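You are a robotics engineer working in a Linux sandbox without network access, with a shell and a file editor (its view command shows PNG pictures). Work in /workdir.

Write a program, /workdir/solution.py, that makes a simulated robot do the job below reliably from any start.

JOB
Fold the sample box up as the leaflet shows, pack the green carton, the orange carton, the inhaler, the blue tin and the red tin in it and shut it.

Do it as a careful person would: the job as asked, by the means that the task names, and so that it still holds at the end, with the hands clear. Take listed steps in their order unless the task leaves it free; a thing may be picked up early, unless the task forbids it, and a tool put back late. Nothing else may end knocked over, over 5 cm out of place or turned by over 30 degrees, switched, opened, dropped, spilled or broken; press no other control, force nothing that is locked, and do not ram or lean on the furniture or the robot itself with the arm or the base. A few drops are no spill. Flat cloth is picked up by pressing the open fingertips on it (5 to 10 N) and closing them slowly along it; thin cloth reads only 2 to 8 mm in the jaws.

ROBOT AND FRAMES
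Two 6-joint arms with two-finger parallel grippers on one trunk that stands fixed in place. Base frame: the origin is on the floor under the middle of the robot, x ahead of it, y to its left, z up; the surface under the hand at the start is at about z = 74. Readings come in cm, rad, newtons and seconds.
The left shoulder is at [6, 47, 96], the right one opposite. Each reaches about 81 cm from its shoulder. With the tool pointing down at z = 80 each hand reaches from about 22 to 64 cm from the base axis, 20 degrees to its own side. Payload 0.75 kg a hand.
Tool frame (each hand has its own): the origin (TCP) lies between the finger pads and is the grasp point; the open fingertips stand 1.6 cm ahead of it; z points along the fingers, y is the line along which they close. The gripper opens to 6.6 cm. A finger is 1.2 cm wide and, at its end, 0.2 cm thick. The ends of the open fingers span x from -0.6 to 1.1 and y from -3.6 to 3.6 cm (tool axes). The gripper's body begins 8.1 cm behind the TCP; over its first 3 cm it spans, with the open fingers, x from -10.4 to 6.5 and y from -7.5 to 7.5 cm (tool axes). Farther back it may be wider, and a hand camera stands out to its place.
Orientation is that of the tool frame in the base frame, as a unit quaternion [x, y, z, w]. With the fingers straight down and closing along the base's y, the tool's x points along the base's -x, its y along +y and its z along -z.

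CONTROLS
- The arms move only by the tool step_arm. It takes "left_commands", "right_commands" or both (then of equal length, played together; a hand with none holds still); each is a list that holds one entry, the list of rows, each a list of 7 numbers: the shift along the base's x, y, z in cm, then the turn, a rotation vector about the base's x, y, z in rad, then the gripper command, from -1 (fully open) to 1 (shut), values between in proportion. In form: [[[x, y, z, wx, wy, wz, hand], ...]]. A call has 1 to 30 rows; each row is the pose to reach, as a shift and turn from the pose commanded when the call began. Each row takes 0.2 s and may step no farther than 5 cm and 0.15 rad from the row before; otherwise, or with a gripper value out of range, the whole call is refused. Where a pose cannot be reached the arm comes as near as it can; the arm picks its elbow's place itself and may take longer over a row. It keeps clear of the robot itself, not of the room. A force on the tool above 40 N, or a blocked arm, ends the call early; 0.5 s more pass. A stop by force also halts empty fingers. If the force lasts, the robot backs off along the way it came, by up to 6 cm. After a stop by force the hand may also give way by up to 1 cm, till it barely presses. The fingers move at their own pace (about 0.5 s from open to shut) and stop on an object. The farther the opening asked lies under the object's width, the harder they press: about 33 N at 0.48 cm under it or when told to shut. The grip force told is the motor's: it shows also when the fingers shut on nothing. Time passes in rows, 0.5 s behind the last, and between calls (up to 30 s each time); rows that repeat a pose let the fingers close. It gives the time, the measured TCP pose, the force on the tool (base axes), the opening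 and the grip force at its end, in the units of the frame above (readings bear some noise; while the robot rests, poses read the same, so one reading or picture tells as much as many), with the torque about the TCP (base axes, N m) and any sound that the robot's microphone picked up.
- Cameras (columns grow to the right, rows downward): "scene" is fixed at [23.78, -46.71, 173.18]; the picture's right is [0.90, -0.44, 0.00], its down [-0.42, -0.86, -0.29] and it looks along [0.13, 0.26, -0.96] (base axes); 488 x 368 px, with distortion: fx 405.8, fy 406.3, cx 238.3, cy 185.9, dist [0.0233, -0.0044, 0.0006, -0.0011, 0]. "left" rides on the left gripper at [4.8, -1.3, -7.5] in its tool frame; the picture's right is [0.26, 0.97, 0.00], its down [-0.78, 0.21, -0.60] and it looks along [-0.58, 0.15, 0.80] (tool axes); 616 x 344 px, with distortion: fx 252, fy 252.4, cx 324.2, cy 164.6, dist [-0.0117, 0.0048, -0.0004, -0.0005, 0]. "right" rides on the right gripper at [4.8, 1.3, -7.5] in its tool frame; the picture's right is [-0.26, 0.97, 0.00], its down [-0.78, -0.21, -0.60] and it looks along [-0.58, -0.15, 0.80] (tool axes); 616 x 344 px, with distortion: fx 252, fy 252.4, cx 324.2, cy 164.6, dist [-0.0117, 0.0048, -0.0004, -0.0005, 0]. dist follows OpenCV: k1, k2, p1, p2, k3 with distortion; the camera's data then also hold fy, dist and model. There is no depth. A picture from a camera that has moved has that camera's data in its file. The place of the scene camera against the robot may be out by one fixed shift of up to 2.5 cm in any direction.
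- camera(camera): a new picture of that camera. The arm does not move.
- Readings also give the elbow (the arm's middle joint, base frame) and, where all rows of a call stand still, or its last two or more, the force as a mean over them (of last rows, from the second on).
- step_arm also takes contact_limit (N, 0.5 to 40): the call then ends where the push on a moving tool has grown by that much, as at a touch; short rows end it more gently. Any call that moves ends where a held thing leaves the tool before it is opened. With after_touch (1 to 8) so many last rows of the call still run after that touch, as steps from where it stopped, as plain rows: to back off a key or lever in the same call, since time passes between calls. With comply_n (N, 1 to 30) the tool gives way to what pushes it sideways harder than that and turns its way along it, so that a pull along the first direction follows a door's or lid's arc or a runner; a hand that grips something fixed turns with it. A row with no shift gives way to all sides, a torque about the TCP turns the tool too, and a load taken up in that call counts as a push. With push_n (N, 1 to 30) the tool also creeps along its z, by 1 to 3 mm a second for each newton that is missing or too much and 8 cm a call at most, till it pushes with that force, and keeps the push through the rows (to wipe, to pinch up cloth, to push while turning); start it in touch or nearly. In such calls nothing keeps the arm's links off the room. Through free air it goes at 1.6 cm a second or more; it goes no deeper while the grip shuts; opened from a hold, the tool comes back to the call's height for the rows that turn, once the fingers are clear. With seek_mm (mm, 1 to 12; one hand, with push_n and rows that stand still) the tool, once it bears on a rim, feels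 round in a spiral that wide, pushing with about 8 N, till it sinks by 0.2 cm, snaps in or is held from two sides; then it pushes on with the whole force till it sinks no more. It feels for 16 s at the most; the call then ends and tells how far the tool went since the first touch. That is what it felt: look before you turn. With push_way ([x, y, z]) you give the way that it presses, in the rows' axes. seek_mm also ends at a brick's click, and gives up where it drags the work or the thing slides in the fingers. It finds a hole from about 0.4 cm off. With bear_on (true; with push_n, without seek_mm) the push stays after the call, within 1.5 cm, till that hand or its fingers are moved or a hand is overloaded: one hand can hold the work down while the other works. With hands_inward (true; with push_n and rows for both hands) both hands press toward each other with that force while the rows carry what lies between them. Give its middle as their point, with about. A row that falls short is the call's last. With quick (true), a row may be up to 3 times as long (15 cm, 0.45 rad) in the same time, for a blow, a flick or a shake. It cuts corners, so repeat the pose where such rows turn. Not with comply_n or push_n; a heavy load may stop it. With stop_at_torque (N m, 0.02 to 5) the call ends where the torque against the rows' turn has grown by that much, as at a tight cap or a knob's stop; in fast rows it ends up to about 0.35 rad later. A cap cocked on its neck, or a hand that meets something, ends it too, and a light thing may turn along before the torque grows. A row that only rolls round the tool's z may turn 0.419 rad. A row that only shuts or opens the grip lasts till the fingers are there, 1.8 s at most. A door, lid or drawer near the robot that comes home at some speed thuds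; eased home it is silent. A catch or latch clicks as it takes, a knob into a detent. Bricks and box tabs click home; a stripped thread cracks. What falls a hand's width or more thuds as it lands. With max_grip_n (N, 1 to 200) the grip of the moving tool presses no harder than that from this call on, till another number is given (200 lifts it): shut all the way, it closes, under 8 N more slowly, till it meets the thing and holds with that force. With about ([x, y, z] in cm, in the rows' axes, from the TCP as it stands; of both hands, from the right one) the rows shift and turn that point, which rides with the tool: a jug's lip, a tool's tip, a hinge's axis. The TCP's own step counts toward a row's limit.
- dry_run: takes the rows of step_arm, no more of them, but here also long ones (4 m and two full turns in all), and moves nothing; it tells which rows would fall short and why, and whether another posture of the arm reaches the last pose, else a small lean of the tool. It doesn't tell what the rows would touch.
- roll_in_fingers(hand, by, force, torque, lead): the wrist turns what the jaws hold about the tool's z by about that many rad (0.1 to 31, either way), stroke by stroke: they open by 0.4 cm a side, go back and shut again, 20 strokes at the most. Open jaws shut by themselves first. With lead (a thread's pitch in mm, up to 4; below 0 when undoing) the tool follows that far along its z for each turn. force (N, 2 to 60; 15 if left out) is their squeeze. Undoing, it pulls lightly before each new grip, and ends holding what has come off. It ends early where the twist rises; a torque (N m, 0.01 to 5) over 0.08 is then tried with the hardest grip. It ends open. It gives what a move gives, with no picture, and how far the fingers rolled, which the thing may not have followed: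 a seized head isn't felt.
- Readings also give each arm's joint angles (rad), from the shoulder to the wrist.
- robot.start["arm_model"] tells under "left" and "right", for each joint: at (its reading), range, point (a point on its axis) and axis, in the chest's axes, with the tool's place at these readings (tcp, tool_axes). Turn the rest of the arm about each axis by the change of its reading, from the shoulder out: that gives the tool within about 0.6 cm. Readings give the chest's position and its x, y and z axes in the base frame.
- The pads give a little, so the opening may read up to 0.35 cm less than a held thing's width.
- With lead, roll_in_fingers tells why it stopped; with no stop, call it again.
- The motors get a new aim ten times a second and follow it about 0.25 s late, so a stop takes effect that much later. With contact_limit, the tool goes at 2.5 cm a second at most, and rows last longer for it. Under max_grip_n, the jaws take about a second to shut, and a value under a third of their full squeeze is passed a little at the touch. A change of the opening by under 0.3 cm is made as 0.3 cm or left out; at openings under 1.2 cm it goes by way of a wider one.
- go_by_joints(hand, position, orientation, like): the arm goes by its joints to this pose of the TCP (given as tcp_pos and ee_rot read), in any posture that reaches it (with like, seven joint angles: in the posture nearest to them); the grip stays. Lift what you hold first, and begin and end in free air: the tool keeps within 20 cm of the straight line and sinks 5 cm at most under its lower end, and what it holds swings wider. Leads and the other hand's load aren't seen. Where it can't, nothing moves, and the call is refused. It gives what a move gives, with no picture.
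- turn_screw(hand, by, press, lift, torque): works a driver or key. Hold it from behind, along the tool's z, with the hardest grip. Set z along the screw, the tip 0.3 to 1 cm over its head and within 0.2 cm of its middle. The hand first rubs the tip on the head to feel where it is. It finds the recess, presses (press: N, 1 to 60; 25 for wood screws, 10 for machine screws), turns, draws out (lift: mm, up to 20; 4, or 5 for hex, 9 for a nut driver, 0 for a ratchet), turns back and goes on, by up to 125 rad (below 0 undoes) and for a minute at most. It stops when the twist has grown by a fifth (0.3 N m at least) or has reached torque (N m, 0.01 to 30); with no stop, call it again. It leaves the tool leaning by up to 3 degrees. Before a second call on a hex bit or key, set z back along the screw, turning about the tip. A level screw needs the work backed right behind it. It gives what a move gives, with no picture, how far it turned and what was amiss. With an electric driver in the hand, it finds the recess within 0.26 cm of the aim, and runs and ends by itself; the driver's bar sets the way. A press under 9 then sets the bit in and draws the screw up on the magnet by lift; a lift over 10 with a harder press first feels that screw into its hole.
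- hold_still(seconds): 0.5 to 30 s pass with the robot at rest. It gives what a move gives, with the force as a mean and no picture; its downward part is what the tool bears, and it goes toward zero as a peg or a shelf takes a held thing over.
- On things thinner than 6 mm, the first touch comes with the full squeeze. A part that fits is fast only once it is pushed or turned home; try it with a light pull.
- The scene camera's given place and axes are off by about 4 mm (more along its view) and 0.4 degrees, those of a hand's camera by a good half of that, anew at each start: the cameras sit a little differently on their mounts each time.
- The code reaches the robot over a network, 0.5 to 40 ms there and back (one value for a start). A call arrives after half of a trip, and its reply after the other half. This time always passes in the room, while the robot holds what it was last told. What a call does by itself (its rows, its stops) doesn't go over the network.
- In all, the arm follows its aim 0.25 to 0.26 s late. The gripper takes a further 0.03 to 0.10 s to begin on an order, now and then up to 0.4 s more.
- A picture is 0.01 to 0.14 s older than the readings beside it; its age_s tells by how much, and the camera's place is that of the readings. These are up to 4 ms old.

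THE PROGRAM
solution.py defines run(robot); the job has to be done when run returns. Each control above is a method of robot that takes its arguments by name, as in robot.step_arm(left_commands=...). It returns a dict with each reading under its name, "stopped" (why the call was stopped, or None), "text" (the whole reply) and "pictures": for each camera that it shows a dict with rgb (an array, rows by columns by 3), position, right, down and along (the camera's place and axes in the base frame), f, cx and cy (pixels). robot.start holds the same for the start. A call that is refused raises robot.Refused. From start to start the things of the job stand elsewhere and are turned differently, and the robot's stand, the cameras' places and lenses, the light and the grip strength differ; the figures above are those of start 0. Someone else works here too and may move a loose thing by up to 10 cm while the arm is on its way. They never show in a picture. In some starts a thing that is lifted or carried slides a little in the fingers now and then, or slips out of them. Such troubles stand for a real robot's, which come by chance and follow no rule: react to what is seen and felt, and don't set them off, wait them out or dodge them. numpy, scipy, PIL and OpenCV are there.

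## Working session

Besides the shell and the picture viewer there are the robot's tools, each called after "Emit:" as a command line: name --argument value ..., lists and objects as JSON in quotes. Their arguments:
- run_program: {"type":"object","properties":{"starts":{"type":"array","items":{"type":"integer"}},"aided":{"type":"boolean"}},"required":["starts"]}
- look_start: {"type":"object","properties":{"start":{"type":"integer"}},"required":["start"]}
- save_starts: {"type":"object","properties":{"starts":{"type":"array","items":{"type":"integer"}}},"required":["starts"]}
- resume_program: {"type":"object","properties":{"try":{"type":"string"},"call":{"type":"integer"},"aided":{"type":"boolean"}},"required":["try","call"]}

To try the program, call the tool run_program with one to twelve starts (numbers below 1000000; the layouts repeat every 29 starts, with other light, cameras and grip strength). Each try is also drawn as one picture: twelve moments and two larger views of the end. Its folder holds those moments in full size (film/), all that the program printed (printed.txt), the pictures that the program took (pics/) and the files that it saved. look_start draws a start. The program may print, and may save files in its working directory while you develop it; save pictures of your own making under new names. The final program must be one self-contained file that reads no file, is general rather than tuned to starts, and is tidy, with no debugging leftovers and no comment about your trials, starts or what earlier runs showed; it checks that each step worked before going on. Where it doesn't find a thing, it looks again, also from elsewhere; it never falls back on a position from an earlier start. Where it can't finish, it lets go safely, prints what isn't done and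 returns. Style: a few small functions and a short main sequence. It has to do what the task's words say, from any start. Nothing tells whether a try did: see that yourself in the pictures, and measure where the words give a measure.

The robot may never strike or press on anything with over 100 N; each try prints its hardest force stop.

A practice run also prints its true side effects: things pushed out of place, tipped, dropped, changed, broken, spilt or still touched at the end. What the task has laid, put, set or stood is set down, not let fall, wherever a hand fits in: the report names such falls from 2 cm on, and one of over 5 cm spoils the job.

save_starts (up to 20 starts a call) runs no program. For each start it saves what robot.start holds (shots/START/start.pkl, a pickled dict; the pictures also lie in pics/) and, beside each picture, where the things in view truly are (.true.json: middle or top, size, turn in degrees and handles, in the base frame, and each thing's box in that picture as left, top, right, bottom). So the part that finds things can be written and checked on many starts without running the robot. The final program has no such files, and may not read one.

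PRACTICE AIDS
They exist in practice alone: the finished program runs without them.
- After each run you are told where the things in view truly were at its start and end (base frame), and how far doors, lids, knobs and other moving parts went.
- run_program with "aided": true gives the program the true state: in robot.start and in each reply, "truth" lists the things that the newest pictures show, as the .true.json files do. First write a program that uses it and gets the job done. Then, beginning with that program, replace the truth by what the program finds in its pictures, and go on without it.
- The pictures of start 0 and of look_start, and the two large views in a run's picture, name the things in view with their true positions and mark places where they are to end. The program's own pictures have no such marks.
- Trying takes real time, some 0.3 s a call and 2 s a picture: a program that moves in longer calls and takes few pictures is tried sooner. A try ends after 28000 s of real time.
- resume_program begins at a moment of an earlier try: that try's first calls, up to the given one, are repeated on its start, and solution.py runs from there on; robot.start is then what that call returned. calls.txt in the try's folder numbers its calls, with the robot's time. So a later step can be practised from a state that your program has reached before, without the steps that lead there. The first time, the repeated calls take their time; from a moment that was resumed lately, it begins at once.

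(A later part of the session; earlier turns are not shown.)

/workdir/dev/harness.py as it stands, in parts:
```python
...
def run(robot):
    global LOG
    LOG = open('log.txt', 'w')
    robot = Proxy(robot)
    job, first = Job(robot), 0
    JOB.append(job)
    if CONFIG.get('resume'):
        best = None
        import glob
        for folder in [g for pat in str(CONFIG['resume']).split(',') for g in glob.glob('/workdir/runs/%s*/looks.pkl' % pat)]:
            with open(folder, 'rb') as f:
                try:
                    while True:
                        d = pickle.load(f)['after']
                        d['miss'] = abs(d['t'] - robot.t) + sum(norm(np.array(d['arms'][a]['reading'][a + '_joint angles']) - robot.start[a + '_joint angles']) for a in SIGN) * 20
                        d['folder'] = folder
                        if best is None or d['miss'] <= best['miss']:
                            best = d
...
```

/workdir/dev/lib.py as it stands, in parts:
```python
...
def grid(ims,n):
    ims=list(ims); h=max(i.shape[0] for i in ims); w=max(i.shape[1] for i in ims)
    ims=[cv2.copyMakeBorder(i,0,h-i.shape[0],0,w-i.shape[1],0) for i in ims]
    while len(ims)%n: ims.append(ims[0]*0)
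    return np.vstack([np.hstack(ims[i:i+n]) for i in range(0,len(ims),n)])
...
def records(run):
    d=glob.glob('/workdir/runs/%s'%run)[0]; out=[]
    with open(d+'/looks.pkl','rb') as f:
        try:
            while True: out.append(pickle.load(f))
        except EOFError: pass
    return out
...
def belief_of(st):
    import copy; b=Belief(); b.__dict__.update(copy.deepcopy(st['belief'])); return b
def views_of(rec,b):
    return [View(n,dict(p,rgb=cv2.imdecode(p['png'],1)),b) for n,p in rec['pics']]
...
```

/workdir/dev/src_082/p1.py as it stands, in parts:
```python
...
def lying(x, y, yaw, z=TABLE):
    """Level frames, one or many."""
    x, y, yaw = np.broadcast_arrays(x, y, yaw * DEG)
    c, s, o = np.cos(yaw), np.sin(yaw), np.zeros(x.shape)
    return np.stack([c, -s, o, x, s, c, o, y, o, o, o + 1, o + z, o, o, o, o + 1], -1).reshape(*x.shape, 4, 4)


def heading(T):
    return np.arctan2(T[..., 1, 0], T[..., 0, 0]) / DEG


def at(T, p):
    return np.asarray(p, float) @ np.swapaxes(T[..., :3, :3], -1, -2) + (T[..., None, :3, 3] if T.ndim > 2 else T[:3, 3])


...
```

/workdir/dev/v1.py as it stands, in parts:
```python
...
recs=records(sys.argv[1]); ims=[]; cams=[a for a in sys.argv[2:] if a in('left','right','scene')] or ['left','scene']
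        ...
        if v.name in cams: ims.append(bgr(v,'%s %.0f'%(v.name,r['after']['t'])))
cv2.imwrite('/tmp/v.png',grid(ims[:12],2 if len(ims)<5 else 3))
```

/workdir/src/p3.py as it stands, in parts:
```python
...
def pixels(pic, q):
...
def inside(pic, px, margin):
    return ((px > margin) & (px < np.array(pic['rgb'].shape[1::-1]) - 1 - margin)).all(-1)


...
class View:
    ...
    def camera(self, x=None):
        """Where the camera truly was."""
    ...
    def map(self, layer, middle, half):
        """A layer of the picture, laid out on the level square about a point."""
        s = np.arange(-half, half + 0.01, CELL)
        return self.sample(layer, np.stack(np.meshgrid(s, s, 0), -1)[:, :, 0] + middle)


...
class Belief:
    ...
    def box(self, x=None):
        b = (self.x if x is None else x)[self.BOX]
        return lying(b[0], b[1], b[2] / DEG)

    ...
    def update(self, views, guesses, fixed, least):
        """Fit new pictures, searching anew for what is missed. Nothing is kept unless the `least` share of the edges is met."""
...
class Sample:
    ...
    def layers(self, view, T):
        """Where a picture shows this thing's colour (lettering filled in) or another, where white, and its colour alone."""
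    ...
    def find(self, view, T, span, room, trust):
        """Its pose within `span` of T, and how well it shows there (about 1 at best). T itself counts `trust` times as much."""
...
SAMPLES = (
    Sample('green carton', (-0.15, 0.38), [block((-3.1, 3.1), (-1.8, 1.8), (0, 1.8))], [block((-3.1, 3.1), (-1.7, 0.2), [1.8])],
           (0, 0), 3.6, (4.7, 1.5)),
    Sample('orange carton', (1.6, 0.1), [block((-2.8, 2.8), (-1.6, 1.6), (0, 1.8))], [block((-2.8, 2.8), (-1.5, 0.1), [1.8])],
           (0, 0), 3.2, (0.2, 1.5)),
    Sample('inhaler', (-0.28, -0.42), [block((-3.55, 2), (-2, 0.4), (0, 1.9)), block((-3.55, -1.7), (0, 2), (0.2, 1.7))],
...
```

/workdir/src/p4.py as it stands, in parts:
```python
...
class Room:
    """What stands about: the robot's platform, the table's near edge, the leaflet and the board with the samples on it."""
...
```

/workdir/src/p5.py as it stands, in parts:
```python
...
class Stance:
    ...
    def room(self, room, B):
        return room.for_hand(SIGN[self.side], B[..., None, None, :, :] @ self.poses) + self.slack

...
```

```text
truly, parts that move: sample box front wall turns from 90 (shut) to 0 (open) degrees: -0 at the start, -7.4 to 92.2 on the way, 89.4 at the end; sample box wall top turns from 90 (shut) to 0 (open) degrees: -0 at the start, -0 to 142.9 on the way, 83.6 at the end; sample box inner wall turns from 90 (shut) to 0 (open) degrees: 0 at the start, -1.3 to 108.1 on the way, 95.6 at the end; sample box right front ear turns from 90 (shut) to 0 (open) degrees: -0 at the start, -5 to 127.3 on the way, 89.6 at the end; sample box right side turns from 90 (shut) to 0 (open) degrees: 0 at the start, 0 to 137.6 on the way, 89.4 at the end; sample box left front ear turns from 90 (shut) to 0 (open) degrees: -0 at the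 start, -23.3 to 115.5 on the way, 89.6 at the end; sample box left side turns from 90 (shut) to 0 (open) degrees: 0 at the start, 0 to 146.7 on the way, 89.4 at the end; sample box back wall turns from 90 (shut) to 0 (open) degrees: -0 at the start, -5.9 to 90.5 on the way, 87.5 at the end

start 21: the program ran to its end; ended at 1216 s after 805 calls; force stops 7, the hardest at 46 N; side effects: none; picture: runs/086_start21/film.png
truly, at the start (base frame, cm): sample box middle [36.7, -21.5, 74.1], turned 178.0 degrees; green carton middle [64.5, 11.3, 75.8], turned -127.0 degrees; sample box inside top [36.7, -21.7, 74.3], turned 178.0 degrees; orange carton middle [59.2, 15.2, 75.8], turned -127.0 degrees; inhaler middle [53.5, 18.9, 75.8], turned -127.0 degrees; blue tin middle [50.5, 26.3, 75.8], turned -127.0 degrees; red tin middle [46.1, 20.3, 75.8], turned -127.0 degrees; sample box front wall middle [37.0, -11.9, 74.1], turned to -0.0 degrees (shut 90.0, open 0.0); sample box wall top middle [37.1, -9.1, 74.1], turned to -0.0 degrees (shut 90.0, open 0.0); sample box inner wall middle [37.2, -6.3, 74.1], turned to -0.0 degrees (shut 90.0, open 0.0); sample box right front ear middle [25.4, -11.4, 74.1], turned to -0.0 degrees (shut 90.0, open 0.0); sample box right side middle [25.1, -21.1, 74.1], turned to -0.0 degrees (shut 90.0, open 0.0); sample box left front ear middle [48.6, -12.1, 74.1], turned to -0.0 degrees (shut 90.0, open 0.0); sample box left side middle [48.4, -21.8, 74.1], turned to 0.0 degrees (shut 90.0, open 0.0); sample box back wall middle [36.5, -31.1, 74.1], turned to -0.0 degrees (shut 90.0, open 0.0); sample box right back ear middle [24.9, -30.7, 74.1], turned to 0.0 degrees (shut 90.0, open 0.0)
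truly, at the end (base frame, cm): sample box middle [30.2, -11.3, 74.1], turned 179.0 degrees; green carton middle [66.9, 8.1, 75.7], turned -145.0 degrees; sample box inside top [30.2, -11.5, 74.3], turned 179.0 degrees; orange carton middle [59.2, 15.2, 75.8], turned -127.0 degrees; inhaler middle [53.5, 18.9, 75.8], turned -127.0 degrees; blue tin middle [50.5, 26.3, 75.8], turned -127.0 degrees; red tin middle [46.1, 20.3, 75.8], turned -127.0 degrees; sample box lid flap middle [30.0, -25.7, 91.4], turned to 60.3 degrees (shut 90.0, open 0.0); sample board middle [55.9, 17.7, 74.4], turned -127.0 degrees; sample box lid middle [30.0, -24.6, 83.6], turned to 26.2 degrees (shut 90.0, open 0.0); sample box left lid wing middle [38.7, -23.0, 84.6], turned to 89.9 degrees (shut 90.0, open 0.0); sample box right lid wing middle [21.6, -22.9, 84.6], turned to 97.9 degrees (shut 90.0, open 0.0); sample box back wall middle [30.1, -20.3, 75.8], turned to 42.2 degrees (shut 90.0, open 0.0); sample box left back ear middle [36.5, -18.4, 76.6], turned to 85.4 degrees (shut 90.0, open 0.0); sample box leaflet middle [77.6, -21.7, 87.3], turned -109.0 degrees; sample box left side middle [39.4, -11.4, 76.6], turned to 89.1 degrees (shut 90.0, open 0.0)
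truly, parts that move: sample box front wall turns from 90 (shut) to 0 (open) degrees: -0 at the start, -8.5 to 95.9 on the way, 89.4 at the end; sample box wall top turns from 90 (shut) to 0 (open) degrees: -0 at the start, -0 to 142.1 on the way, 84.8 at the end; sample box inner wall turns from 90 (shut) to 0 (open) degrees: -0 at the start, -0.9 to 105.3 on the way, 94.4 at the end; sample box right front ear turns from 90 (shut) to 0 (open) degrees: -0 at the start, -6.2 to 128.9 on the way, 89.6 at the end; sample box right side turns from 90 (shut) to 0 (open) degrees: -0 at the start, -0 to 138 on the way, 88.9 at the end; sample box left front ear turns from 90 (shut) to 0 (open) degrees: -0 at the start, -16.1 to 124.8 on the way, 89.6 at the end; sample box left side turns from 90 (shut) to 0 (open) degrees: 0 at the start, 0 to 141.8 on the way, 89.1 at the end; sample box back wall turns from 90 (shut) to 0 (open) degrees: -0 at the start, -6.2 to 88.8 on the way, 42.2 at the end

start 25: the program ran to its end; ended at 1743 s after 1182 calls; force stops 5, the hardest at 40 N; side effects: none; picture: runs/086_start25/film.png
truly, at the start (base frame, cm): sample box middle [38.7, -10.5, 74.1], turned -158.0 degrees; green carton middle [65.2, 16.2, 75.8], turned -91.0 degrees; sample box inside top [38.8, -10.7, 74.3], turned -158.0 degrees; orange carton middle [58.6, 16.4, 75.8], turned -91.0 degrees; inhaler middle [51.8, 16.1, 75.8], turned -91.0 degrees; blue tin middle [45.1, 20.3, 75.8], turned -91.0 degrees; red tin middle [44.9, 12.9, 75.8], turned -91.0 degrees; sample box right side middle [28.0, -14.9, 74.1], turned to 0.0 degrees (shut 90.0, open 0.0); sample board middle [54.4, 16.5, 74.4], turned -91.0 degrees; sample box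 front wall middle [35.2, -1.6, 74.1], turned to -0.0 degrees (shut 90.0, open 0.0); sample box right front ear middle [24.3, -5.8, 74.1], turned to -0.0 degrees (shut 90.0, open 0.0); sample box wall top middle [34.1, 1.0, 74.1], turned to -0.0 degrees (shut 90.0, open 0.0); sample box back wall middle [42.3, -19.5, 74.1], turned to -0.0 degrees (shut 90.0, open 0.0); sample box right back ear middle [31.6, -23.7, 74.1], turned to 0.0 degrees (shut 90.0, open 0.0); sample box inner wall middle [33.1, 3.5, 74.1], turned to 0.0 degrees (shut 90.0, open 0.0); sample box left side middle [49.5, -6.2, 74.1], turned to 0.0 degrees (shut 90.0, open 0.0)
truly, at the end (base frame, cm): sample box middle [30.5, -10.8, 74.1], turned 180.0 degrees; sample box inside top [30.5, -11.0, 74.3], turned 180.0 degrees; sample box right lid wing middle [21.9, -11.2, 77.0], turned to 94.0 degrees (shut 90.0, open 0.0); sample box lid middle [30.5, -11.5, 78.9], turned to 93.8 degrees (shut 90.0, open 0.0); sample box right side middle [21.3, -10.8, 76.6], turned to 89.5 degrees (shut 90.0, open 0.0); sample box wall top middle [30.5, -4.0, 79.1], turned to 76.1 degrees (shut 90.0, open 0.0); sample box right back ear middle [24.0, -17.6, 76.6], turned to 89.4 degrees (shut 90.0, open 0.0); sample box lid flap middle [30.5, -4.8, 76.7], turned to 85.9 degrees (shut 90.0, open 0.0); sample box inner wall middle [30.5, -4.3, 76.8], turned to 102.8 degrees (shut 90.0, open 0.0); sample box back wall middle [30.5, -18.1, 76.6], turned to 87.5 degrees (shut 90.0, open 0.0); sample box front wall middle [30.5, -3.6, 76.6], turned to 89.6 degrees (shut 90.0, open 0.0); sample box left side middle [39.6, -10.8, 76.6], turned to 89.5 degrees (shut 90.0, open 0.0); sample board middle [54.4, 16.4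, 74.4], turned -91.0 degrees
truly, parts that move: sample box right side turns from 90 (shut) to 0 (open) degrees: 0 at the start, 0 to 140.3 on the way, 89.5 at the end; sample box front wall turns from 90 (shut) to 0 (open) degrees: -0 at the start, -5.1 to 95.6 on the way, 89.6 at the end; sample box right front ear turns from 90 (shut) to 0 (open) degrees: -0 at the start, -12 to 123.6 on the way, 89.6 at the end; sample box wall top turns from 90 (shut) to 0 (open) degrees: -0 at the start, -0 to 141 on the way, 76.1 at the end; sample box back wall turns from 90 (shut) to 0 (open) degrees: -0 at the start, -4 to 90.5 on the way, 87.5 at the end; sample box right back ear turns from 90 (shut) to 0 (open) degrees: 0 at the start, -12 to 158.5 on the way, 89.4 at the end; sample box inner wall turns from 90 (shut) to 0 (open) degrees: 0 at the start, -0.6 to 125.6 on the way, 102.8 at the end; sample box left side turns from 90 (shut) to 0 (open) degrees: 0 at the start, 0 to 147 on the way, 89.5 at the end
```

```bash
cd /workdir; for n in 15 16 18 21; do echo "#### $n"; tail -32 runs/086_start$n/log.txt | cut -c1-215; done
```

```text
#### 15
  locate 1007.3 green carton (35.6 -10.1 91.4) in box (4.9 0.9 92.0) off (0.4 -0.9 2.4) z 75.2 tilt 0
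  locate 1007.3 orange carton (42.0 15.8 95.0) in box (11.0 26.8 95.7) off (0.8 -0.2 2.0) z 75.8 tilt 0
  locate 1015.3 orange carton (42.0 15.2 95.0) in box (11.0 26.3 95.7) off (0.3 -0.2 2.0) z 75.8 tilt 0
> take orange carton (np.int64(10), np.int64(0), np.int64(0), np.int64(10), np.float64(1.4), np.float64(2.0), np.float64(0.5))
  opening 3.08 dz 0.92
look 1034.3 (30.6 -11.2 -0.6) off (0.3 0.2 0.6) front=89 top=83 inner=96 back=37 lid=26 flap=49 FS=89 FFE=90 FBE=85 FW=90(+3) NS=89 NFE=90 NBE=88 NW=90 | 0.90
  locate 1034.3 orange carton (30.7 -10.0 89.3) in box (0.0 1.2 89.9) off (-0.3 -0.4 0.3) z 75.2 tilt 0
  locate 1034.3 inhaler (48.8 16.5 93.0) in box (17.8 27.9 93.6) off (0.8 -0.3 0.0) z 75.8 tilt 0
  locate 1038.4 inhaler (48.5 16.2 95.0) in box (17.6 27.6 95.6) off (0.5 -0.0 2.0) z 75.8 tilt 0
> take inhaler (np.int64(10), np.int64(0), np.int64(0), np.int64(10), np.float64(1.4), np.float64(1.8), np.float64(0.7))
  opening 2.32 dz 0.99
look 1058.1 (30.7 -11.2 -0.7) off (0.4 0.2 0.5) front=89 top=83 inner=96 back=37 lid=25 flap=49 FS=89 FFE=90 FBE=85 FW=90(+4) NS=89 NFE=90 NBE=88 NW=90(-3) | 0.91
look 1077.8 (30.7 -11.1 -0.6) off (0.4 0.3 0.5) front=89 top=83 inner=96 back=37(+3) lid=25(-3) flap=49 FS=89 FFE=90 FBE=85 FW=90(+4) NS=89 NFE=90 NBE=88 NW=90 | 0.96
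  locate 1077.8 blue tin (55.8 13.0 95.0) in box (24.8 24.4 95.6) off (1.0 -0.2 2.0) z 75.8 tilt 0
  locate 1085.5 blue tin (55.8 12.5 95.0) in box (24.8 23.9 95.6) off (0.5 -0.2 2.0) z 75.8 tilt 0
> take blue tin (np.int64(-30), np.int64(180), np.int64(0), np.int64(-30), np.float64(1.4), np.float64(1.5), np.float64(1.5))
  opening 3.61 dz 1.57
   ! 1101.8 row 7 (left hand): the held thing left the tool < move act attempts
look 1104.8 (30.5 -10.8 0.0) off (0.4 0.2 0.6) front=89 top=83 inner=96 back=37(+3) lid=25(-3) flap=49 FS=89 FFE=90 FBE=85 FW=90 NS=89 NFE=90 NBE=88 NW=90 | 0.85
  locate 1110.9 blue tin (32.0 -12.8 0.0) in box (1.5 -2.0 -0.0) off (0.5 -0.9 -102.0) z 75.2 tilt 0
  locate 1114.5 blue tin (31.8 -12.8 0.0) in box (1.3 -2.0 -0.0) off (0.5 -0.7 -102.0) z 75.2 tilt 0
> take blue tin (np.int64(-20), np.int64(300), np.int64(0), np.int64(-30), np.float64(1.9), np.float64(1.6), np.float64(0.8))
  opening 0.0 dz 2.40
look 1126.3 (30.4 -10.3 0.9) off (0.4 0.2 0.3) front=89 top=83 inner=96 back=36(+3) lid=25(-3) flap=49 FS=89 FFE=90 FBE=85 FW=90 NS=89 NFE=90 NBE=88 NW=90 | 0.88
  locate 1126.3 red tin (55.5 20.5 95.0) in box (25.6 30.5 94.1) off (1.1 -0.5 2.0) z 75.8 tilt 0
  locate 1132.9 red tin (55.0 20.0 95.0) in box (25.1 30.0 94.1) off (0.6 0.1 2.0) z 75.8 tilt 0
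> take red tin (np.int64(10), np.int64(0), np.int64(0), np.int64(20), np.float64(2.8), np.float64(1.7), np.float64(0.7))
  opening 3.27 dz 1.39
look 1159.2 (30.4 -10.4 1.0) off (0.4 0.2 0.4) front=89 top=83 inner=96 back=36(+3) lid=25(-3) flap=49 FS=89 FFE=90 FBE=85 FW=90(+3) NS=89 NFE=90 NBE=88 NW=90 | 0.89
  locate 1159.2 red tin (28.3 -14.7 90.9) in box (-2.1 -4.2 89.9) off (0.7 -0.7 1.9) z 75.2 tilt 0
STOPPED the green carton is not to be seen 1178 File "solution.py", line 1573, in locate
cpu 78 mem 244
#### 16
  locate 957.9 green carton (47.8 18.5 -85.0) in box (17.0 29.8 -84.9) off (0.6 0.3 1.0) z 75.8 tilt 0
  locate 960.7 green carton (47.8 18.8 -89.0) in box (17.0 30.0 -88.9) off (0.4 0.3 -3.0) z 75.8 tilt 0
> take green carton (np.int64(-20), np.int64(0), np.int64(0), np.int64(-20), np.float64(1.2), np.float64(1.3), np.float64(0.7))
  opening 3.5 dz 1.00
look 979.8 (30.9 -11.3 0.0) off (0.2 -0.5 -1.1) front=90 top=82 inner=97 back=38 lid=30 flap=46 FS=89 FFE=90 FBE=84(+3) FW=90 NS=89 NFE=90 NBE=87 NW=92(-3) | 0.90
  locate 979.8 green carton (35.1 -10.3 -90.1) in box (4.2 1.1 -90.1) off (0.7 -0.1 -3.1) z 75.2 tilt 0
  locate 979.8 orange carton (41.2 18.2 -89.0) in box (10.4 29.6 -89.0) off (0.4 0.4 -3.0) z 75.8 tilt 0
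  locate 983.6 orange carton (41.2 18.2 -87.0) in box (10.4 29.6 -87.0) off (0.4 0.4 -1.0) z 75.8 tilt 0
> take orange carton (np.int64(-20), np.int64(0), np.int64(0), np.int64(-20), np.float64(1.2), np.float64(2.0), np.float64(0.8))
  opening 3.08 dz 0.77
look 1002.9 (31.3 -11.5 -0.3) off (0.1 -0.5 -0.9) front=90 top=82 inner=97 back=38 lid=30 flap=46 FS=89 FFE=90 FBE=84(+3) FW=90 NS=89 NFE=90 NBE=87 NW=92(-4) | 0.96
  locate 1002.9 orange carton (33.1 -9.8 90.0) in box (1.8 1.6 90.3) off (0.4 2.1 179.0) z 75.2 tilt 0
  locate 1002.9 inhaler (34.5 17.8 -81.0) in box (3.1 29.2 -80.7) off (-0.0 0.4 5.0) z 75.8 tilt 0
  locate 1010.9 inhaler (34.5 17.2 -87.0) in box (3.1 28.7 -86.7) off (0.5 0.4 -1.0) z 75.8 tilt 0
> take inhaler (np.int64(-10), np.int64(0), np.int64(0), np.int64(-10), np.float64(1.4), np.float64(2.0), np.float64(3.1))
  opening 2.31 dz 0.67
look 1034.6 (31.4 -11.5 -0.4) off (0.1 -0.5 -0.9) front=90 top=82 inner=97 back=38 lid=30 flap=46 FS=89 FFE=90 FBE=84(+3) FW=90 NS=89 NFE=90 NBE=87 NW=92(-5) | 0.95
  locate 1034.6 inhaler (26.7 -10.4 91.7) in box (-4.7 1.1 92.1) off (-0.6 -0.1 -0.3) z 75.2 tilt 0
  locate 1034.6 blue tin (27.5 21.0 95.0) in box (-4.1 32.4 95.4) off (0.4 0.5 -179.0) z 75.8 tilt 0
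  locate 1038.0 blue tin (27.5 21.0 95.0) in box (-4.1 32.4 95.4) off (0.4 0.5 -179.0) z 75.8 tilt 0
> take blue tin (np.int64(-30), np.int64(160), np.int64(0), np.int64(-30), np.float64(1.0), np.float64(1.1), np.float64(2.5))
  opening 3.67 dz 0.51
look 1059.2 (31.3 -11.4 -0.3) off (0.1 -0.5 -0.8) front=90 top=82 inner=97 back=38 lid=30 flap=46 FS=89 FFE=90 FBE=84(+4) FW=90 NS=89 NFE=90 NBE=87 NW=92(-4) | 0.93
  locate 1059.2 blue tin (34.4 -16.0 139.6) in box (3.2 -4.6 139.9) off (1.1 -0.5 -179.4) z 75.2 tilt 0
  locate 1059.2 red tin (27.8 13.5 95.0) in box (-3.7 24.9 95.3) off (0.5 0.2 -179.0) z 75.8 tilt 0
  locate 1062.9 red tin (27.8 13.2 95.0) in box (-3.6 24.6 95.3) off (0.8 0.2 -179.0) z 75.8 tilt 0
> take red tin (np.int64(-30), np.int64(160), np.int64(0), np.int64(-30), np.float64(1.0), np.float64(2.0), np.float64(1.4))
  opening 3.22 dz 0.90
look 1081.7 (31.3 -11.4 -0.2) off (0.1 -0.5 -0.8) front=90 top=82 inner=97 back=38 lid=30 flap=46 FS=89 FFE=90 FBE=84(+3) FW=90 NS=89 NFE=90 NBE=87(+3) NW=92(-4) | 0.94
  locate 1081.7 red tin (28.9 -15.7 109.7) in box (-2.4 -4.3 109.9) off (0.7 -0.2 -179.3) z 75.2 tilt 0
STOPPED the green carton is not to be seen 1101 File "solution.py", line 1573, in locate
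cpu 73 mem 243
#### 18
  locate 1075.4 green carton (43.8 20.8 -135.0) in box (13.2 31.6 -135.2) off (0.2 -0.7 -1.0) z 75.8 tilt 0
  locate 1080.6 green carton (43.8 20.8 -129.0) in box (13.2 31.6 -129.2) off (0.2 -0.7 5.0) z 75.8 tilt 0
> take green carton (np.int64(20), np.int64(0), np.int64(0), np.int64(20), np.float64(1.2), np.float64(1.3), np.float64(1.5))
  opening 3.56 dz 0.55
look 1098.4 (30.7 -11.1 0.3) off (-0.2 0.0 0.8) front=90 top=82 inner=97 back=41 lid=23 flap=52 FS=89 FFE=90 FBE=85 FW=89(+3) NS=89 NFE=90 NBE=88 NW=96 | 0.93
look 1118.0 (30.7 -11.0 0.3) off (-0.2 0.1 0.9) front=90 top=82 inner=97 back=41 lid=23 flap=52 FS=89 FFE=90 FBE=85 FW=89(+3) NS=89 NFE=90 NBE=88 NW=96 | 0.95
  locate 1118.0 orange carton (39.2 25.2 -137.0) in box (8.7 36.2 -137.3) off (0.1 -0.5 -3.0) z 75.8 tilt 0
  locate 1122.3 orange carton (39.0 25.2 -135.0) in box (8.5 36.2 -135.3) off (0.3 -0.7 -1.0) z 75.8 tilt 0
> take orange carton (np.int64(-10), np.int64(0), np.int64(0), np.int64(-10), np.float64(2.2), np.float64(1.8), np.float64(2.1))
  opening 3.07 dz 0.53
look 1144.7 (30.8 -11.0 0.2) off (-0.1 0.1 0.8) front=90 top=82 inner=97 back=41 lid=23 flap=52 FS=89 FFE=90 FBE=85 FW=89 NS=89 NFE=90 NBE=88(+3) NW=96 | 0.96
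  locate 1144.7 orange carton (30.9 -9.3 88.3) in box (0.2 1.7 88.1) off (0.5 -0.0 -2.7) z 75.2 tilt 0
  locate 1144.7 inhaler (33.8 29.5 -133.0) in box (3.1 40.5 -133.2) off (0.4 -0.6 1.0) z 75.8 tilt 0
  locate 1150.9 inhaler (34.0 29.5 -133.0) in box (3.4 40.5 -133.2) off (0.3 -0.4 1.0) z 75.8 tilt 0
> take inhaler (np.int64(-10), np.int64(0), np.int64(0), np.int64(-10), np.float64(1.4), np.float64(1.8), np.float64(2.2))
  opening 2.31 dz 0.43
look 1175.4 (30.8 -11.1 0.2) off (-0.2 0.0 0.8) front=90 top=82 inner=97 back=41 lid=23 flap=52 FS=89 FFE=90 FBE=85 FW=89 NS=89 NFE=90 NBE=88(+3) NW=96 | 0.95
  locate 1175.4 inhaler (25.9 -10.0 92.2) in box (-4.9 1.1 92.0) off (-0.2 0.3 2.2) z 75.2 tilt 0
  locate 1175.4 blue tin (32.0 37.2 45.0) in box (1.4 48.3 44.8) off (0.2 -0.5 179.0) z 75.8 tilt 0
  locate 1182.5 blue tin (31.8 37.2 45.0) in box (1.2 48.3 44.8) off (0.4 -0.6 179.0) z 75.8 tilt 0
> take blue tin (np.int64(-30), np.int64(40), np.int64(0), np.int64(-30), np.float64(1.0), np.float64(1.5), np.float64(2.4))
  opening 3.63 dz 0.49
look 1205.1 (30.7 -11.0 0.3) off (-0.2 -0.0 0.3) front=90 top=82 inner=97 back=41 lid=23 flap=52 FS=89 FFE=90 FBE=85 FW=89 NS=89 NFE=90 NBE=88(+3) NW=96 | 0.94
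  locate 1205.1 blue tin (33.4 -15.5 -99.8) in box (2.6 -4.5 -100.1) off (-0.2 -0.1 178.2) z 75.2 tilt 0
  locate 1205.1 red tin (26.8 32.0 45.0) in box (-3.7 43.1 44.7) off (0.2 -0.5 179.0) z 75.8 tilt 0
  locate 1209.2 red tin (26.8 31.8 45.0) in box (-3.7 42.8 44.7) off (0.4 -0.4 179.0) z 75.8 tilt 0
> take red tin (np.int64(20), np.int64(280), np.int64(0), np.int64(20), np.float64(-1.7), np.float64(0.8), np.float64(2.7))
  opening 3.23 dz 0.65
look 1231.1 (30.7 -11.1 0.4) off (-0.2 -0.1 0.4) front=90 top=82 inner=97 back=41 lid=23 flap=52 FS=89 FFE=90 FBE=85 FW=89 NS=89 NFE=90 NBE=88(+3) NW=96 | 0.92
  locate 1231.1 red tin (28.1 -15.3 170.3) in box (-2.6 -4.3 169.9) off (-0.1 0.0 179.3) z 75.2 tilt 0
STOPPED the green carton is not to be seen 1252 File "solution.py", line 1573, in locate
cpu 83 mem 244
#### 21
> stroke side -1 len 4.1 from 44
look 980.3 (39.0 -10.9 6.4) off (0.6 0.2 0.7) front=89 top=84 inner=95 flap=60 FS=89 FFE=90 FBE=59 FW=93 NS=89 NFE=90 NBE=65 NW=76 | 0.84
> bend_over side -1 len 4.1 from 76
look 1001.3 (39.7 -10.7 7.7) off (0.6 0.2 0.8) front=89 top=84 inner=95 flap=60 FS=89 FFE=90 FBE=59 FW=93 NS=89 NFE=90 NBE=65 NW=91 | 0.83
> bend_over side -1 len 4.1 from 89
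look 1022.5 (40.0 -10.7 7.8) off (0.7 0.2 0.3) front=89 top=84 inner=95 flap=60 FS=89 FFE=90 FBE=59 FW=93 NS=89 NFE=90 NBE=65 NW=98(+8) | 0.81
== raise the lid 1022
> spread_ear 1
look 1039.0 (40.3 -10.6 8.0) off (0.6 0.2 0.6) front=89 top=85(-3) inner=94 flap=60 FS=90 FFE=90 FBE=83 FW=93 NS=89 NFE=90 NBE=65 NW=98(+7) | 0.82
> spread_ear -1
look 1053.3 (39.8 -10.8 7.8) off (0.7 0.2 0.8) front=89 top=85 inner=94(+3) flap=60 FS=90 FFE=90 FBE=83 FW=93 NS=89 NFE=90 NBE=90(-4) NW=98(+7) | 0.85
> carry (31.0 -12.0 0.0)
look 1066.8 (31.0 -11.8 0.3) off (0.6 0.2 0.3) front=89 top=85 inner=94(+3) flap=60(-3) FS=90 FFE=90 FBE=83 FW=93 NS=89 NFE=90 NBE=90 NW=98(+7) | 0.85
> bear_on 
look 1119.3 (30.7 -11.2 -0.0) off (0.5 0.1 0.6) front=89 top=85(-3) inner=94(+3) back=42 lid=26 flap=60 FS=90 FFE=90 FBE=85 FW=90(+3) NS=89 NFE=90 NBE=90 NW=98(+8)* | 0.86
== pack the samples 1119
  locate 1122.2 green carton (65.2 11.8 -129.0) in box (34.5 23.0 -129.0) off (-0.8 0.3 -2.0) z 75.8 tilt 0
  locate 1130.4 green carton (65.2 11.8 -129.0) in box (34.5 23.0 -129.0) off (-0.8 0.3 -2.0) z 75.8 tilt 0
> take green carton (np.int64(-30), np.int64(-20), np.int64(-18), np.int64(-20), np.float64(-3.0), np.float64(1.2), np.float64(2.1))
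  opening 0.0 dz 0.57
look 1143.1 (30.8 -11.2 -0.1) off (0.6 0.1 0.5) front=89 top=85(-3) inner=94(+3) back=42 lid=26 flap=60 FS=89 FFE=90 FBE=85 FW=90(+3) NS=89 NFE=90 NBE=90 NW=98(+8)* | 0.88
look 1163.7 (30.8 -11.3 -0.2) off (0.6 0.1 0.4) front=89 top=85(-3) inner=94(+3) back=42 lid=26(-3) flap=60(-3) FS=89 FFE=90 FBE=85 FW=90(+3) NS=89 NFE=90 NBE=90 NW=98(+9)* | 0.90
look 1184.7 (30.7 -11.3 -0.1) off (0.5 0.1 0.5) front=89 top=85(-3) inner=94(+3) back=42 lid=26(-3) flap=60(-3) FS=89 FFE=90 FBE=85 FW=90(+3) NS=89 NFE=90 NBE=90 NW=98(+9)* | 0.89
  locate 1195.0 green carton (66.8 9.2 39.0) in box (36.0 20.6 39.1) off (-0.5 -1.0 -176.0) z 75.7 tilt 17
   ! 1202.2 row 30 (left hand): the force at 40 N  < move travel approach
look 1202.2 (30.8 -11.2 -0.2) off (0.6 0.1 0.4) front=89 top=85(-3) inner=94(+3) back=42(+3) lid=26(-3) flap=60(-3) FS=89 FFE=90 FBE=85 FW=90(+3) NS=89 NFE=90 NBE=90 NW=98(+9)* | 0.89
  locate 1202.2 green carton (67.8 8.2 -145.0) in box (36.9 19.6 -144.8) off (-0.8 0.4 -0.0) z 75.7 tilt 17
  locate 1209.7 green carton (67.5 9.8 -145.0) in box (36.6 21.1 -144.8) off (-1.4 -1.0 -0.0) z 75.7 tilt 17
   ! 1215.4 row 24 (left hand): the force at 40 N  < move travel approach
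look 1215.4 (30.8 -11.2 -0.2) off (0.6 0.1 0.4) front=89 top=85(-3) inner=94(+3) back=42(+3) lid=26(-3) flap=60(-3) FS=89 FFE=90 FBE=85 FW=90 NS=89 NFE=90 NBE=90 NW=98(+9)* | 0.88
STOPPED the green carton is not in the box 1215 File "solution.py", line 25, in need
cpu 87 mem 244
```

```bash
cd /workdir/dev; cat v1.py; cat > s1.py <<'E'
"""s1.py RUN : sample finder on the looks of the packing step, against the truth"""
from lib import *
import glob
tiles=[]
for d in sorted(glob.glob('/workdir/runs/%s*'%sys.argv[1])):
    run=d.split('/')[-1]; recs=[r for r in records(run) if r['after']['step']==5 and r['kind']=='look']
    if not recs: continue
    r=recs[-1]; st=r['after']; b=belief_of(st); V=[v for v in views_of(r,b) if v.name!='right'][-2:]; room=Room(); room.__dict__.update(st['room']); T=st['truth']
    s=run[4:]
    for sm in SAMPLES:
        S=lying(*T[sm.name]['centre'][:2],T[sm.name]['yaw']); s+=' | '+sm.name[:3]
        for v in V:
            P,q=sm.find(v,S,15,room,1.25); E=inv(S)@P; bad=norm(E[:2,3])>1.6 or (not sm.round and abs(heading(E))>12)
            s+=' %.2f%s'%(q,'!' if bad else ' ')
    print(s)
    v=V[-1]; im=v.map(v.pic['rgb'],b.box()[:3,3]+Z*2,11); L=v.map(SAMPLES[0].layers(v,b.box()),b.box()[:3,3]+Z*2,11)
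    tiles.append(cv2.resize(np.hstack([im[...,::-1],np.repeat(L[...,2:]*255,3,2)]).clip(0,255).astype(np.uint8),None,fx=2.5,fy=2.5)); cv2.putText(tiles[-1],run[4:],(4,16),0,0.55,(255,0,255),2)
cv2.imwrite('/tmp/v.png',grid(tiles,3))
E
python s1.py 086
```

```text
"""v1.py RUN t [t..] : the pictures of the records nearest to these times"""
from lib import *
recs=records(sys.argv[1]); ims=[]; cams=[a for a in sys.argv[2:] if a in('left','right','scene')] or ['left','scene']
for t in [float(a) for a in sys.argv[2:] if a not in('left','right','scene')]:
    r=min([r for r in recs if r['pics']],key=lambda r:abs(r['after']['t']-t)); b=belief_of(r['after'])
    for v in views_of(r,b):
        if v.name in cams: ims.append(bgr(v,'%s %.0f'%(v.name,r['after']['t'])))
cv2.imwrite('/tmp/v.png',grid(ims[:12],2 if len(ims)<5 else 3))
start0 | gre 0.04  0.22  | ora 0.35  0.51  | inh 0.14  0.25  | blu 0.35  0.71  | red 0.85  1.02 
start11 | gre -0.02! 0.22  | ora 0.44  0.42  | inh 0.11  0.29  | blu 0.32  0.65  | red 0.78  1.03 
start14 | gre -0.04! 0.35  | ora 0.37  0.53  | inh 0.13  0.28  | blu 0.17  0.86  | red 0.42  0.40 
start15 | gre 0.05  0.00! | ora 0.42  0.00! | inh 0.07  0.00! | blu 0.45  0.00  | red 0.80  0.00!
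start16 | gre 0.01! 0.17  | ora 0.44! 0.48  | inh 0.15  0.24  | blu 0.56  0.75  | red 0.82  0.98 
start17 | gre 0.01! 0.39  | ora 0.40! 0.52  | inh 0.15  0.27  | blu 0.44  0.84  | red 0.57  0.32 
start18 | gre 0.02! 0.00! | ora 0.35  0.00! | inh 0.16  0.00  | blu 0.46  0.00! | red 0.73  0.00 
start19 | gre 0.01! 0.26  | ora 0.06! 0.43  | inh 0.06! 0.24  | blu -0.22! 0.79  | red 0.89  0.98 
start21 | gre -0.00! 0.00  | ora 0.48  0.00! | inh 0.37  0.00! | blu 0.22  0.00! | red 0.45  0.00 
start25 | gre -0.01! 0.26  | ora 0.05! 0.49  | inh -0.09! 0.34  | blu -0.36! 0.80  | red 0.49  0.21 
start3 | gre -0.00! 0.27  | ora 0.07! 0.51  | inh -0.03! 0.28  | blu 0.00  0.80  | red 0.89  1.00 
start5 | gre -0.01! 0.26  | ora 0.39! 0.54  | inh 0.14  0.30  | blu 0.42  0.80  | red 0.80  1.00 
```

View /tmp/v.png

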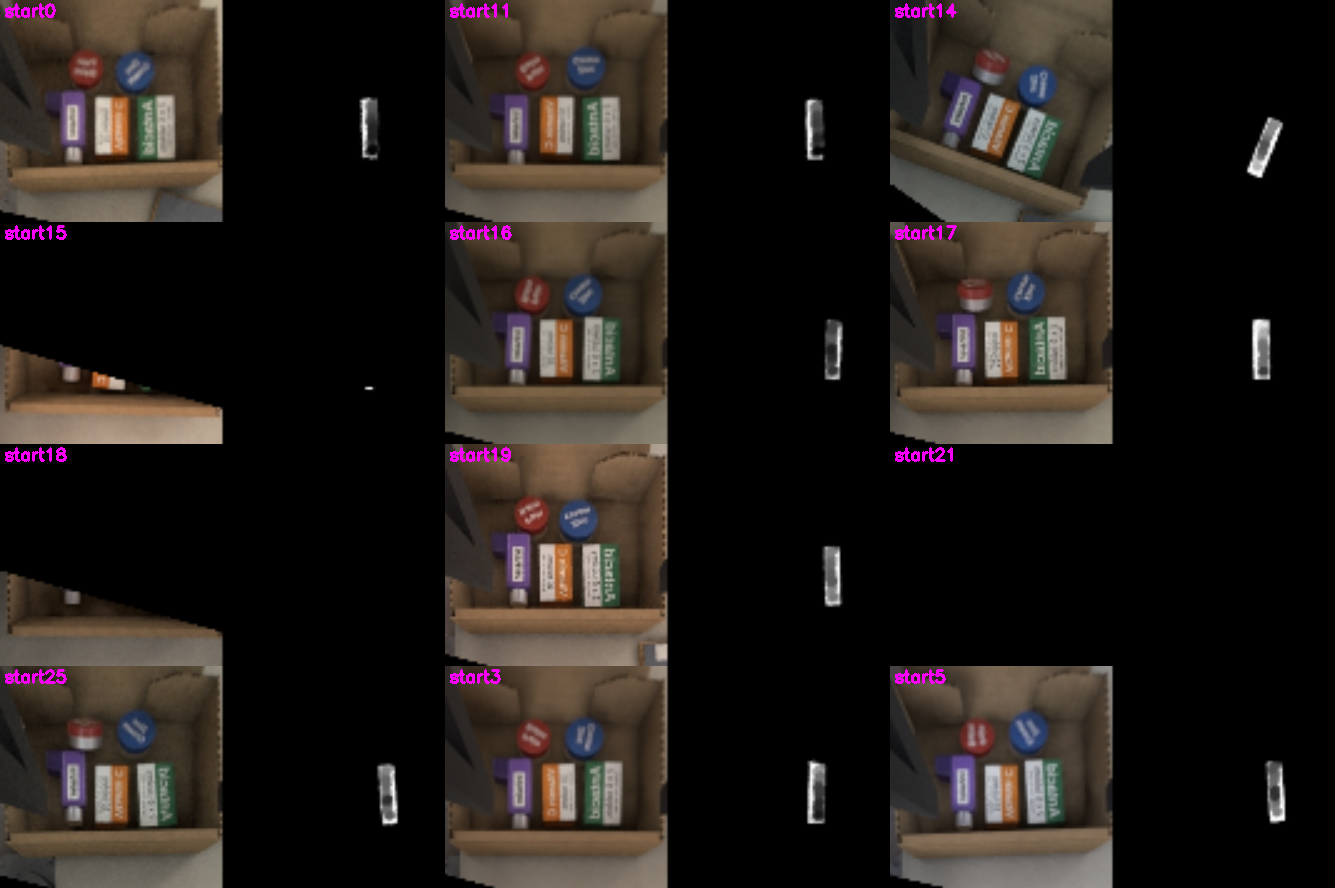

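```bash
cd /workdir/dev; cat > s2.py <<'E'
"""collect views of the packing step with the truth"""
from lib import *
import glob
out=[]
for d in sorted(glob.glob('/workdir/runs/08[26]_*')):
    run=d.split('/')[-1]
    for r in records(run):
        st=r['after']
        if st['step']!=5 or not r['pics']: continue
        pics=[p for p in r['pics'] if p[0]!='right'][-2:]
        out.append(dict(run=run,t=st['t'],pics=pics,belief=st['belief'],room=st['room'],truth={s.name:st['truth'].get(s.name) for s in SAMPLES},box=st['truth']['sample box']))
pickle.dump(out,open('/tmp/pk.pkl','wb')); print(len(out))
rows={}
for r in out:
    b=belief_of(r)
    for v in views_of(r,b):
        for sm in SAMPLES:
            t=r['truth'][sm.name]
            if not t or t['tilt']>5: continue
            S=lying(*t['centre'][:2],t['yaw'],t['centre'][2]-0.9); inb=norm(S[:2,3]-b.box()[:2,3])<8
            if not inside(v.pic,pixels(v.pic,at(inv(v.camera())@S,sm.points)),3).all(): continue
            m=S[:3,3]+Z*1.8; br,gr,li=(v.map(L,m,3).ravel() for L in (v.brown,v.green,v.light))
            h=sm.hue/norm(sm.hue); al=(br+0.15)*h[0]+gr*h[1]; ac=np.abs((br+0.15)*h[1]-gr*h[0])
            k=np.argsort(-(al-0.7*ac))[10:50]
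            if np.median(al[k])>0.3*norm(sm.hue): rows.setdefault((sm.name,v.name,inb),[]).append((np.median(br[k])+0.15,np.median(gr[k]),np.median(li[k])))
for k in sorted(rows):
    a=np.array(rows[k]); print(k,len(a),'brown',np.percentile(a[:,0],(5,50,95)),'green',np.percentile(a[:,1],(5,50,95)),'light',np.percentile(a[:,2],(5,50,95)))
E
python s2.py; for n in 14 17 25; do grep -A4 "take red" ../runs/086_start$n/log.txt | cut -c1-150 | sed 's/np.int64//g;s/np.float64//g'; done
```

```text
254
('blue tin', 'left', np.False_) 76 brown [-0.8  -0.7  -0.52] green [-0.09 -0.08 -0.06] light [0.64 0.87 1.03]
('blue tin', 'left', np.True_) 35 brown [-0.76 -0.73 -0.69] green [-0.09 -0.07 -0.06] light [0.67 0.75 0.87]
('blue tin', 'scene', np.False_) 175 brown [-0.67 -0.52 -0.31] green [-0.1  -0.09 -0.07] light [0.64 0.83 0.94]
('blue tin', 'scene', np.True_) 51 brown [-0.62 -0.52 -0.42] green [-0.1  -0.09 -0.08] light [0.59 0.69 0.77]
('green carton', 'left', np.False_) 17 brown [-0.18 -0.16 -0.13] green [0.33 0.38 0.41] light [0.53 0.68 0.72]
('green carton', 'left', np.True_) 88 brown [-0.12 -0.09 -0.03] green [0.31 0.35 0.37] light [0.51 0.59 0.7 ]
('green carton', 'scene', np.False_) 19 brown [-0.1  -0.08 -0.02] green [0.15 0.22 0.28] light [0.58 0.7  0.9 ]
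('green carton', 'scene', np.True_) 152 brown [-0.05 -0.03  0.  ] green [0.16 0.23 0.28] light [0.48 0.59 0.75]
('inhaler', 'left', np.False_) 52 brown [-0.3  -0.24 -0.16] green [-0.46 -0.4  -0.27] light [0.51 0.86 1.14]
('inhaler', 'left', np.True_) 45 brown [-0.26 -0.25 -0.23] green [-0.44 -0.42 -0.39] light [0.62 0.88 0.96]
('inhaler', 'scene', np.False_) 129 brown [-0.28 -0.24 -0.13] green [-0.43 -0.36 -0.21] light [0.48 0.82 1.04]
('inhaler', 'scene', np.True_) 85 brown [-0.25 -0.22 -0.18] green [-0.41 -0.37 -0.3 ] light [0.53 0.75 0.82]
('orange carton', 'left', np.False_) 38 brown [1.04 1.23 1.36] green [0.03 0.09 0.12] light [0.73 1.05 1.25]
('orange carton', 'left', np.True_) 79 brown [0.57 1.21 1.3 ] green [0.03 0.07 0.08] light [0.66 1.02 1.11]
('orange carton', 'scene', np.False_) 60 brown [0.63 0.78 1.  ] green [-0.02  0.    0.04] light [0.81 1.01 1.13]
('orange carton', 'scene', np.True_) 143 brown [0.53 1.03 1.12] green [0.01 0.04 0.07] light [0.44 0.6  0.81]
('red tin', 'left', np.False_) 120 brown [0.57 0.91 1.  ] green [-0.4  -0.38 -0.26] light [0.62 0.83 1.  ]
('red tin', 'left', np.True_) 8 brown [1.   1.04 1.07] green [-0.39 -0.37 -0.35] light [0.65 0.72 0.76]
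('red tin', 'scene', np.False_) 203 brown [0.36 0.57 0.69] green [-0.31 -0.27 -0.19] light [0.65 0.77 0.88]
('red tin', 'scene', np.True_) 10 brown [0.64 0.75 0.8 ] green [-0.3  -0.27 -0.09] light [0.47 0.54 0.59]
> take red tin ((-20), (200), (0), (-20), (1.2), (1.7), (0.2))
  opening 3.25 dz 0.83
look 1291.2 (29.5 -0.3 20.1) off (-0.3 -0.4 -0.4) front=90 top=80 inner=99 back=20(+15)* lid=36(-19)* flap=51(+3) FS=89 FFE=90 FBE=79(-12)* FW=91(+4) 
  locate 1291.2 red tin (28.7 -5.4 90.0) in box (-2.5 -4.5 70.0) off (1.1 0.3 -162.0) z 76.0 tilt 35
  locate 1291.2 green carton (32.6 3.0 -66.6) in box (4.1 2.0 -86.7) off (0.2 -0.6 1.4) z 75.2 tilt 0
> take red tin ((-30), (280), (0), (-30), (1.0), (2.0), (0.2))
  opening 3.23 dz 0.79
look 1281.8 (31.0 -11.4 -1.0) off (0.7 0.5 0.1) front=90 top=82 inner=97 back=43 lid=24 flap=68 FS=89 FFE=90 FBE=85(+3) FW=90 NS=89 NFE=90 NBE=87(+4) 
  locate 1281.8 red tin (28.2 -16.1 -11.1) in box (-2.7 -4.8 -10.1) off (0.6 -0.3 -0.1) z 76.0 tilt 35
  locate 1281.8 green carton (36.0 -9.9 89.3) in box (5.0 1.6 90.3) off (0.5 -1.0 1.3) z 75.2 tilt 0
> take red tin ((-30), (220), (0), (-30), (1.0), (2.0), (0.2))
  opening 3.24 dz 0.69
look 1690.3 (30.9 -11.5 -1.3) off (-0.1 -0.3 -0.7) front=90 top=77(+6) inner=102(-5) back=41 lid=24 flap=67(-4) FS=89 FFE=90 FBE=85(+3) FW=90 NS=89 NF
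  locate 1690.3 red tin (28.4 -16.7 48.7) in box (-2.4 -5.2 50.0) off (0.9 0.7 -179.3) z 76.1 tilt 40
  locate 1690.3 green carton (35.4 -9.6 -92.7) in box (4.4 2.0 -91.4) off (0.1 -0.2 0.3) z 75.2 tilt 0
```

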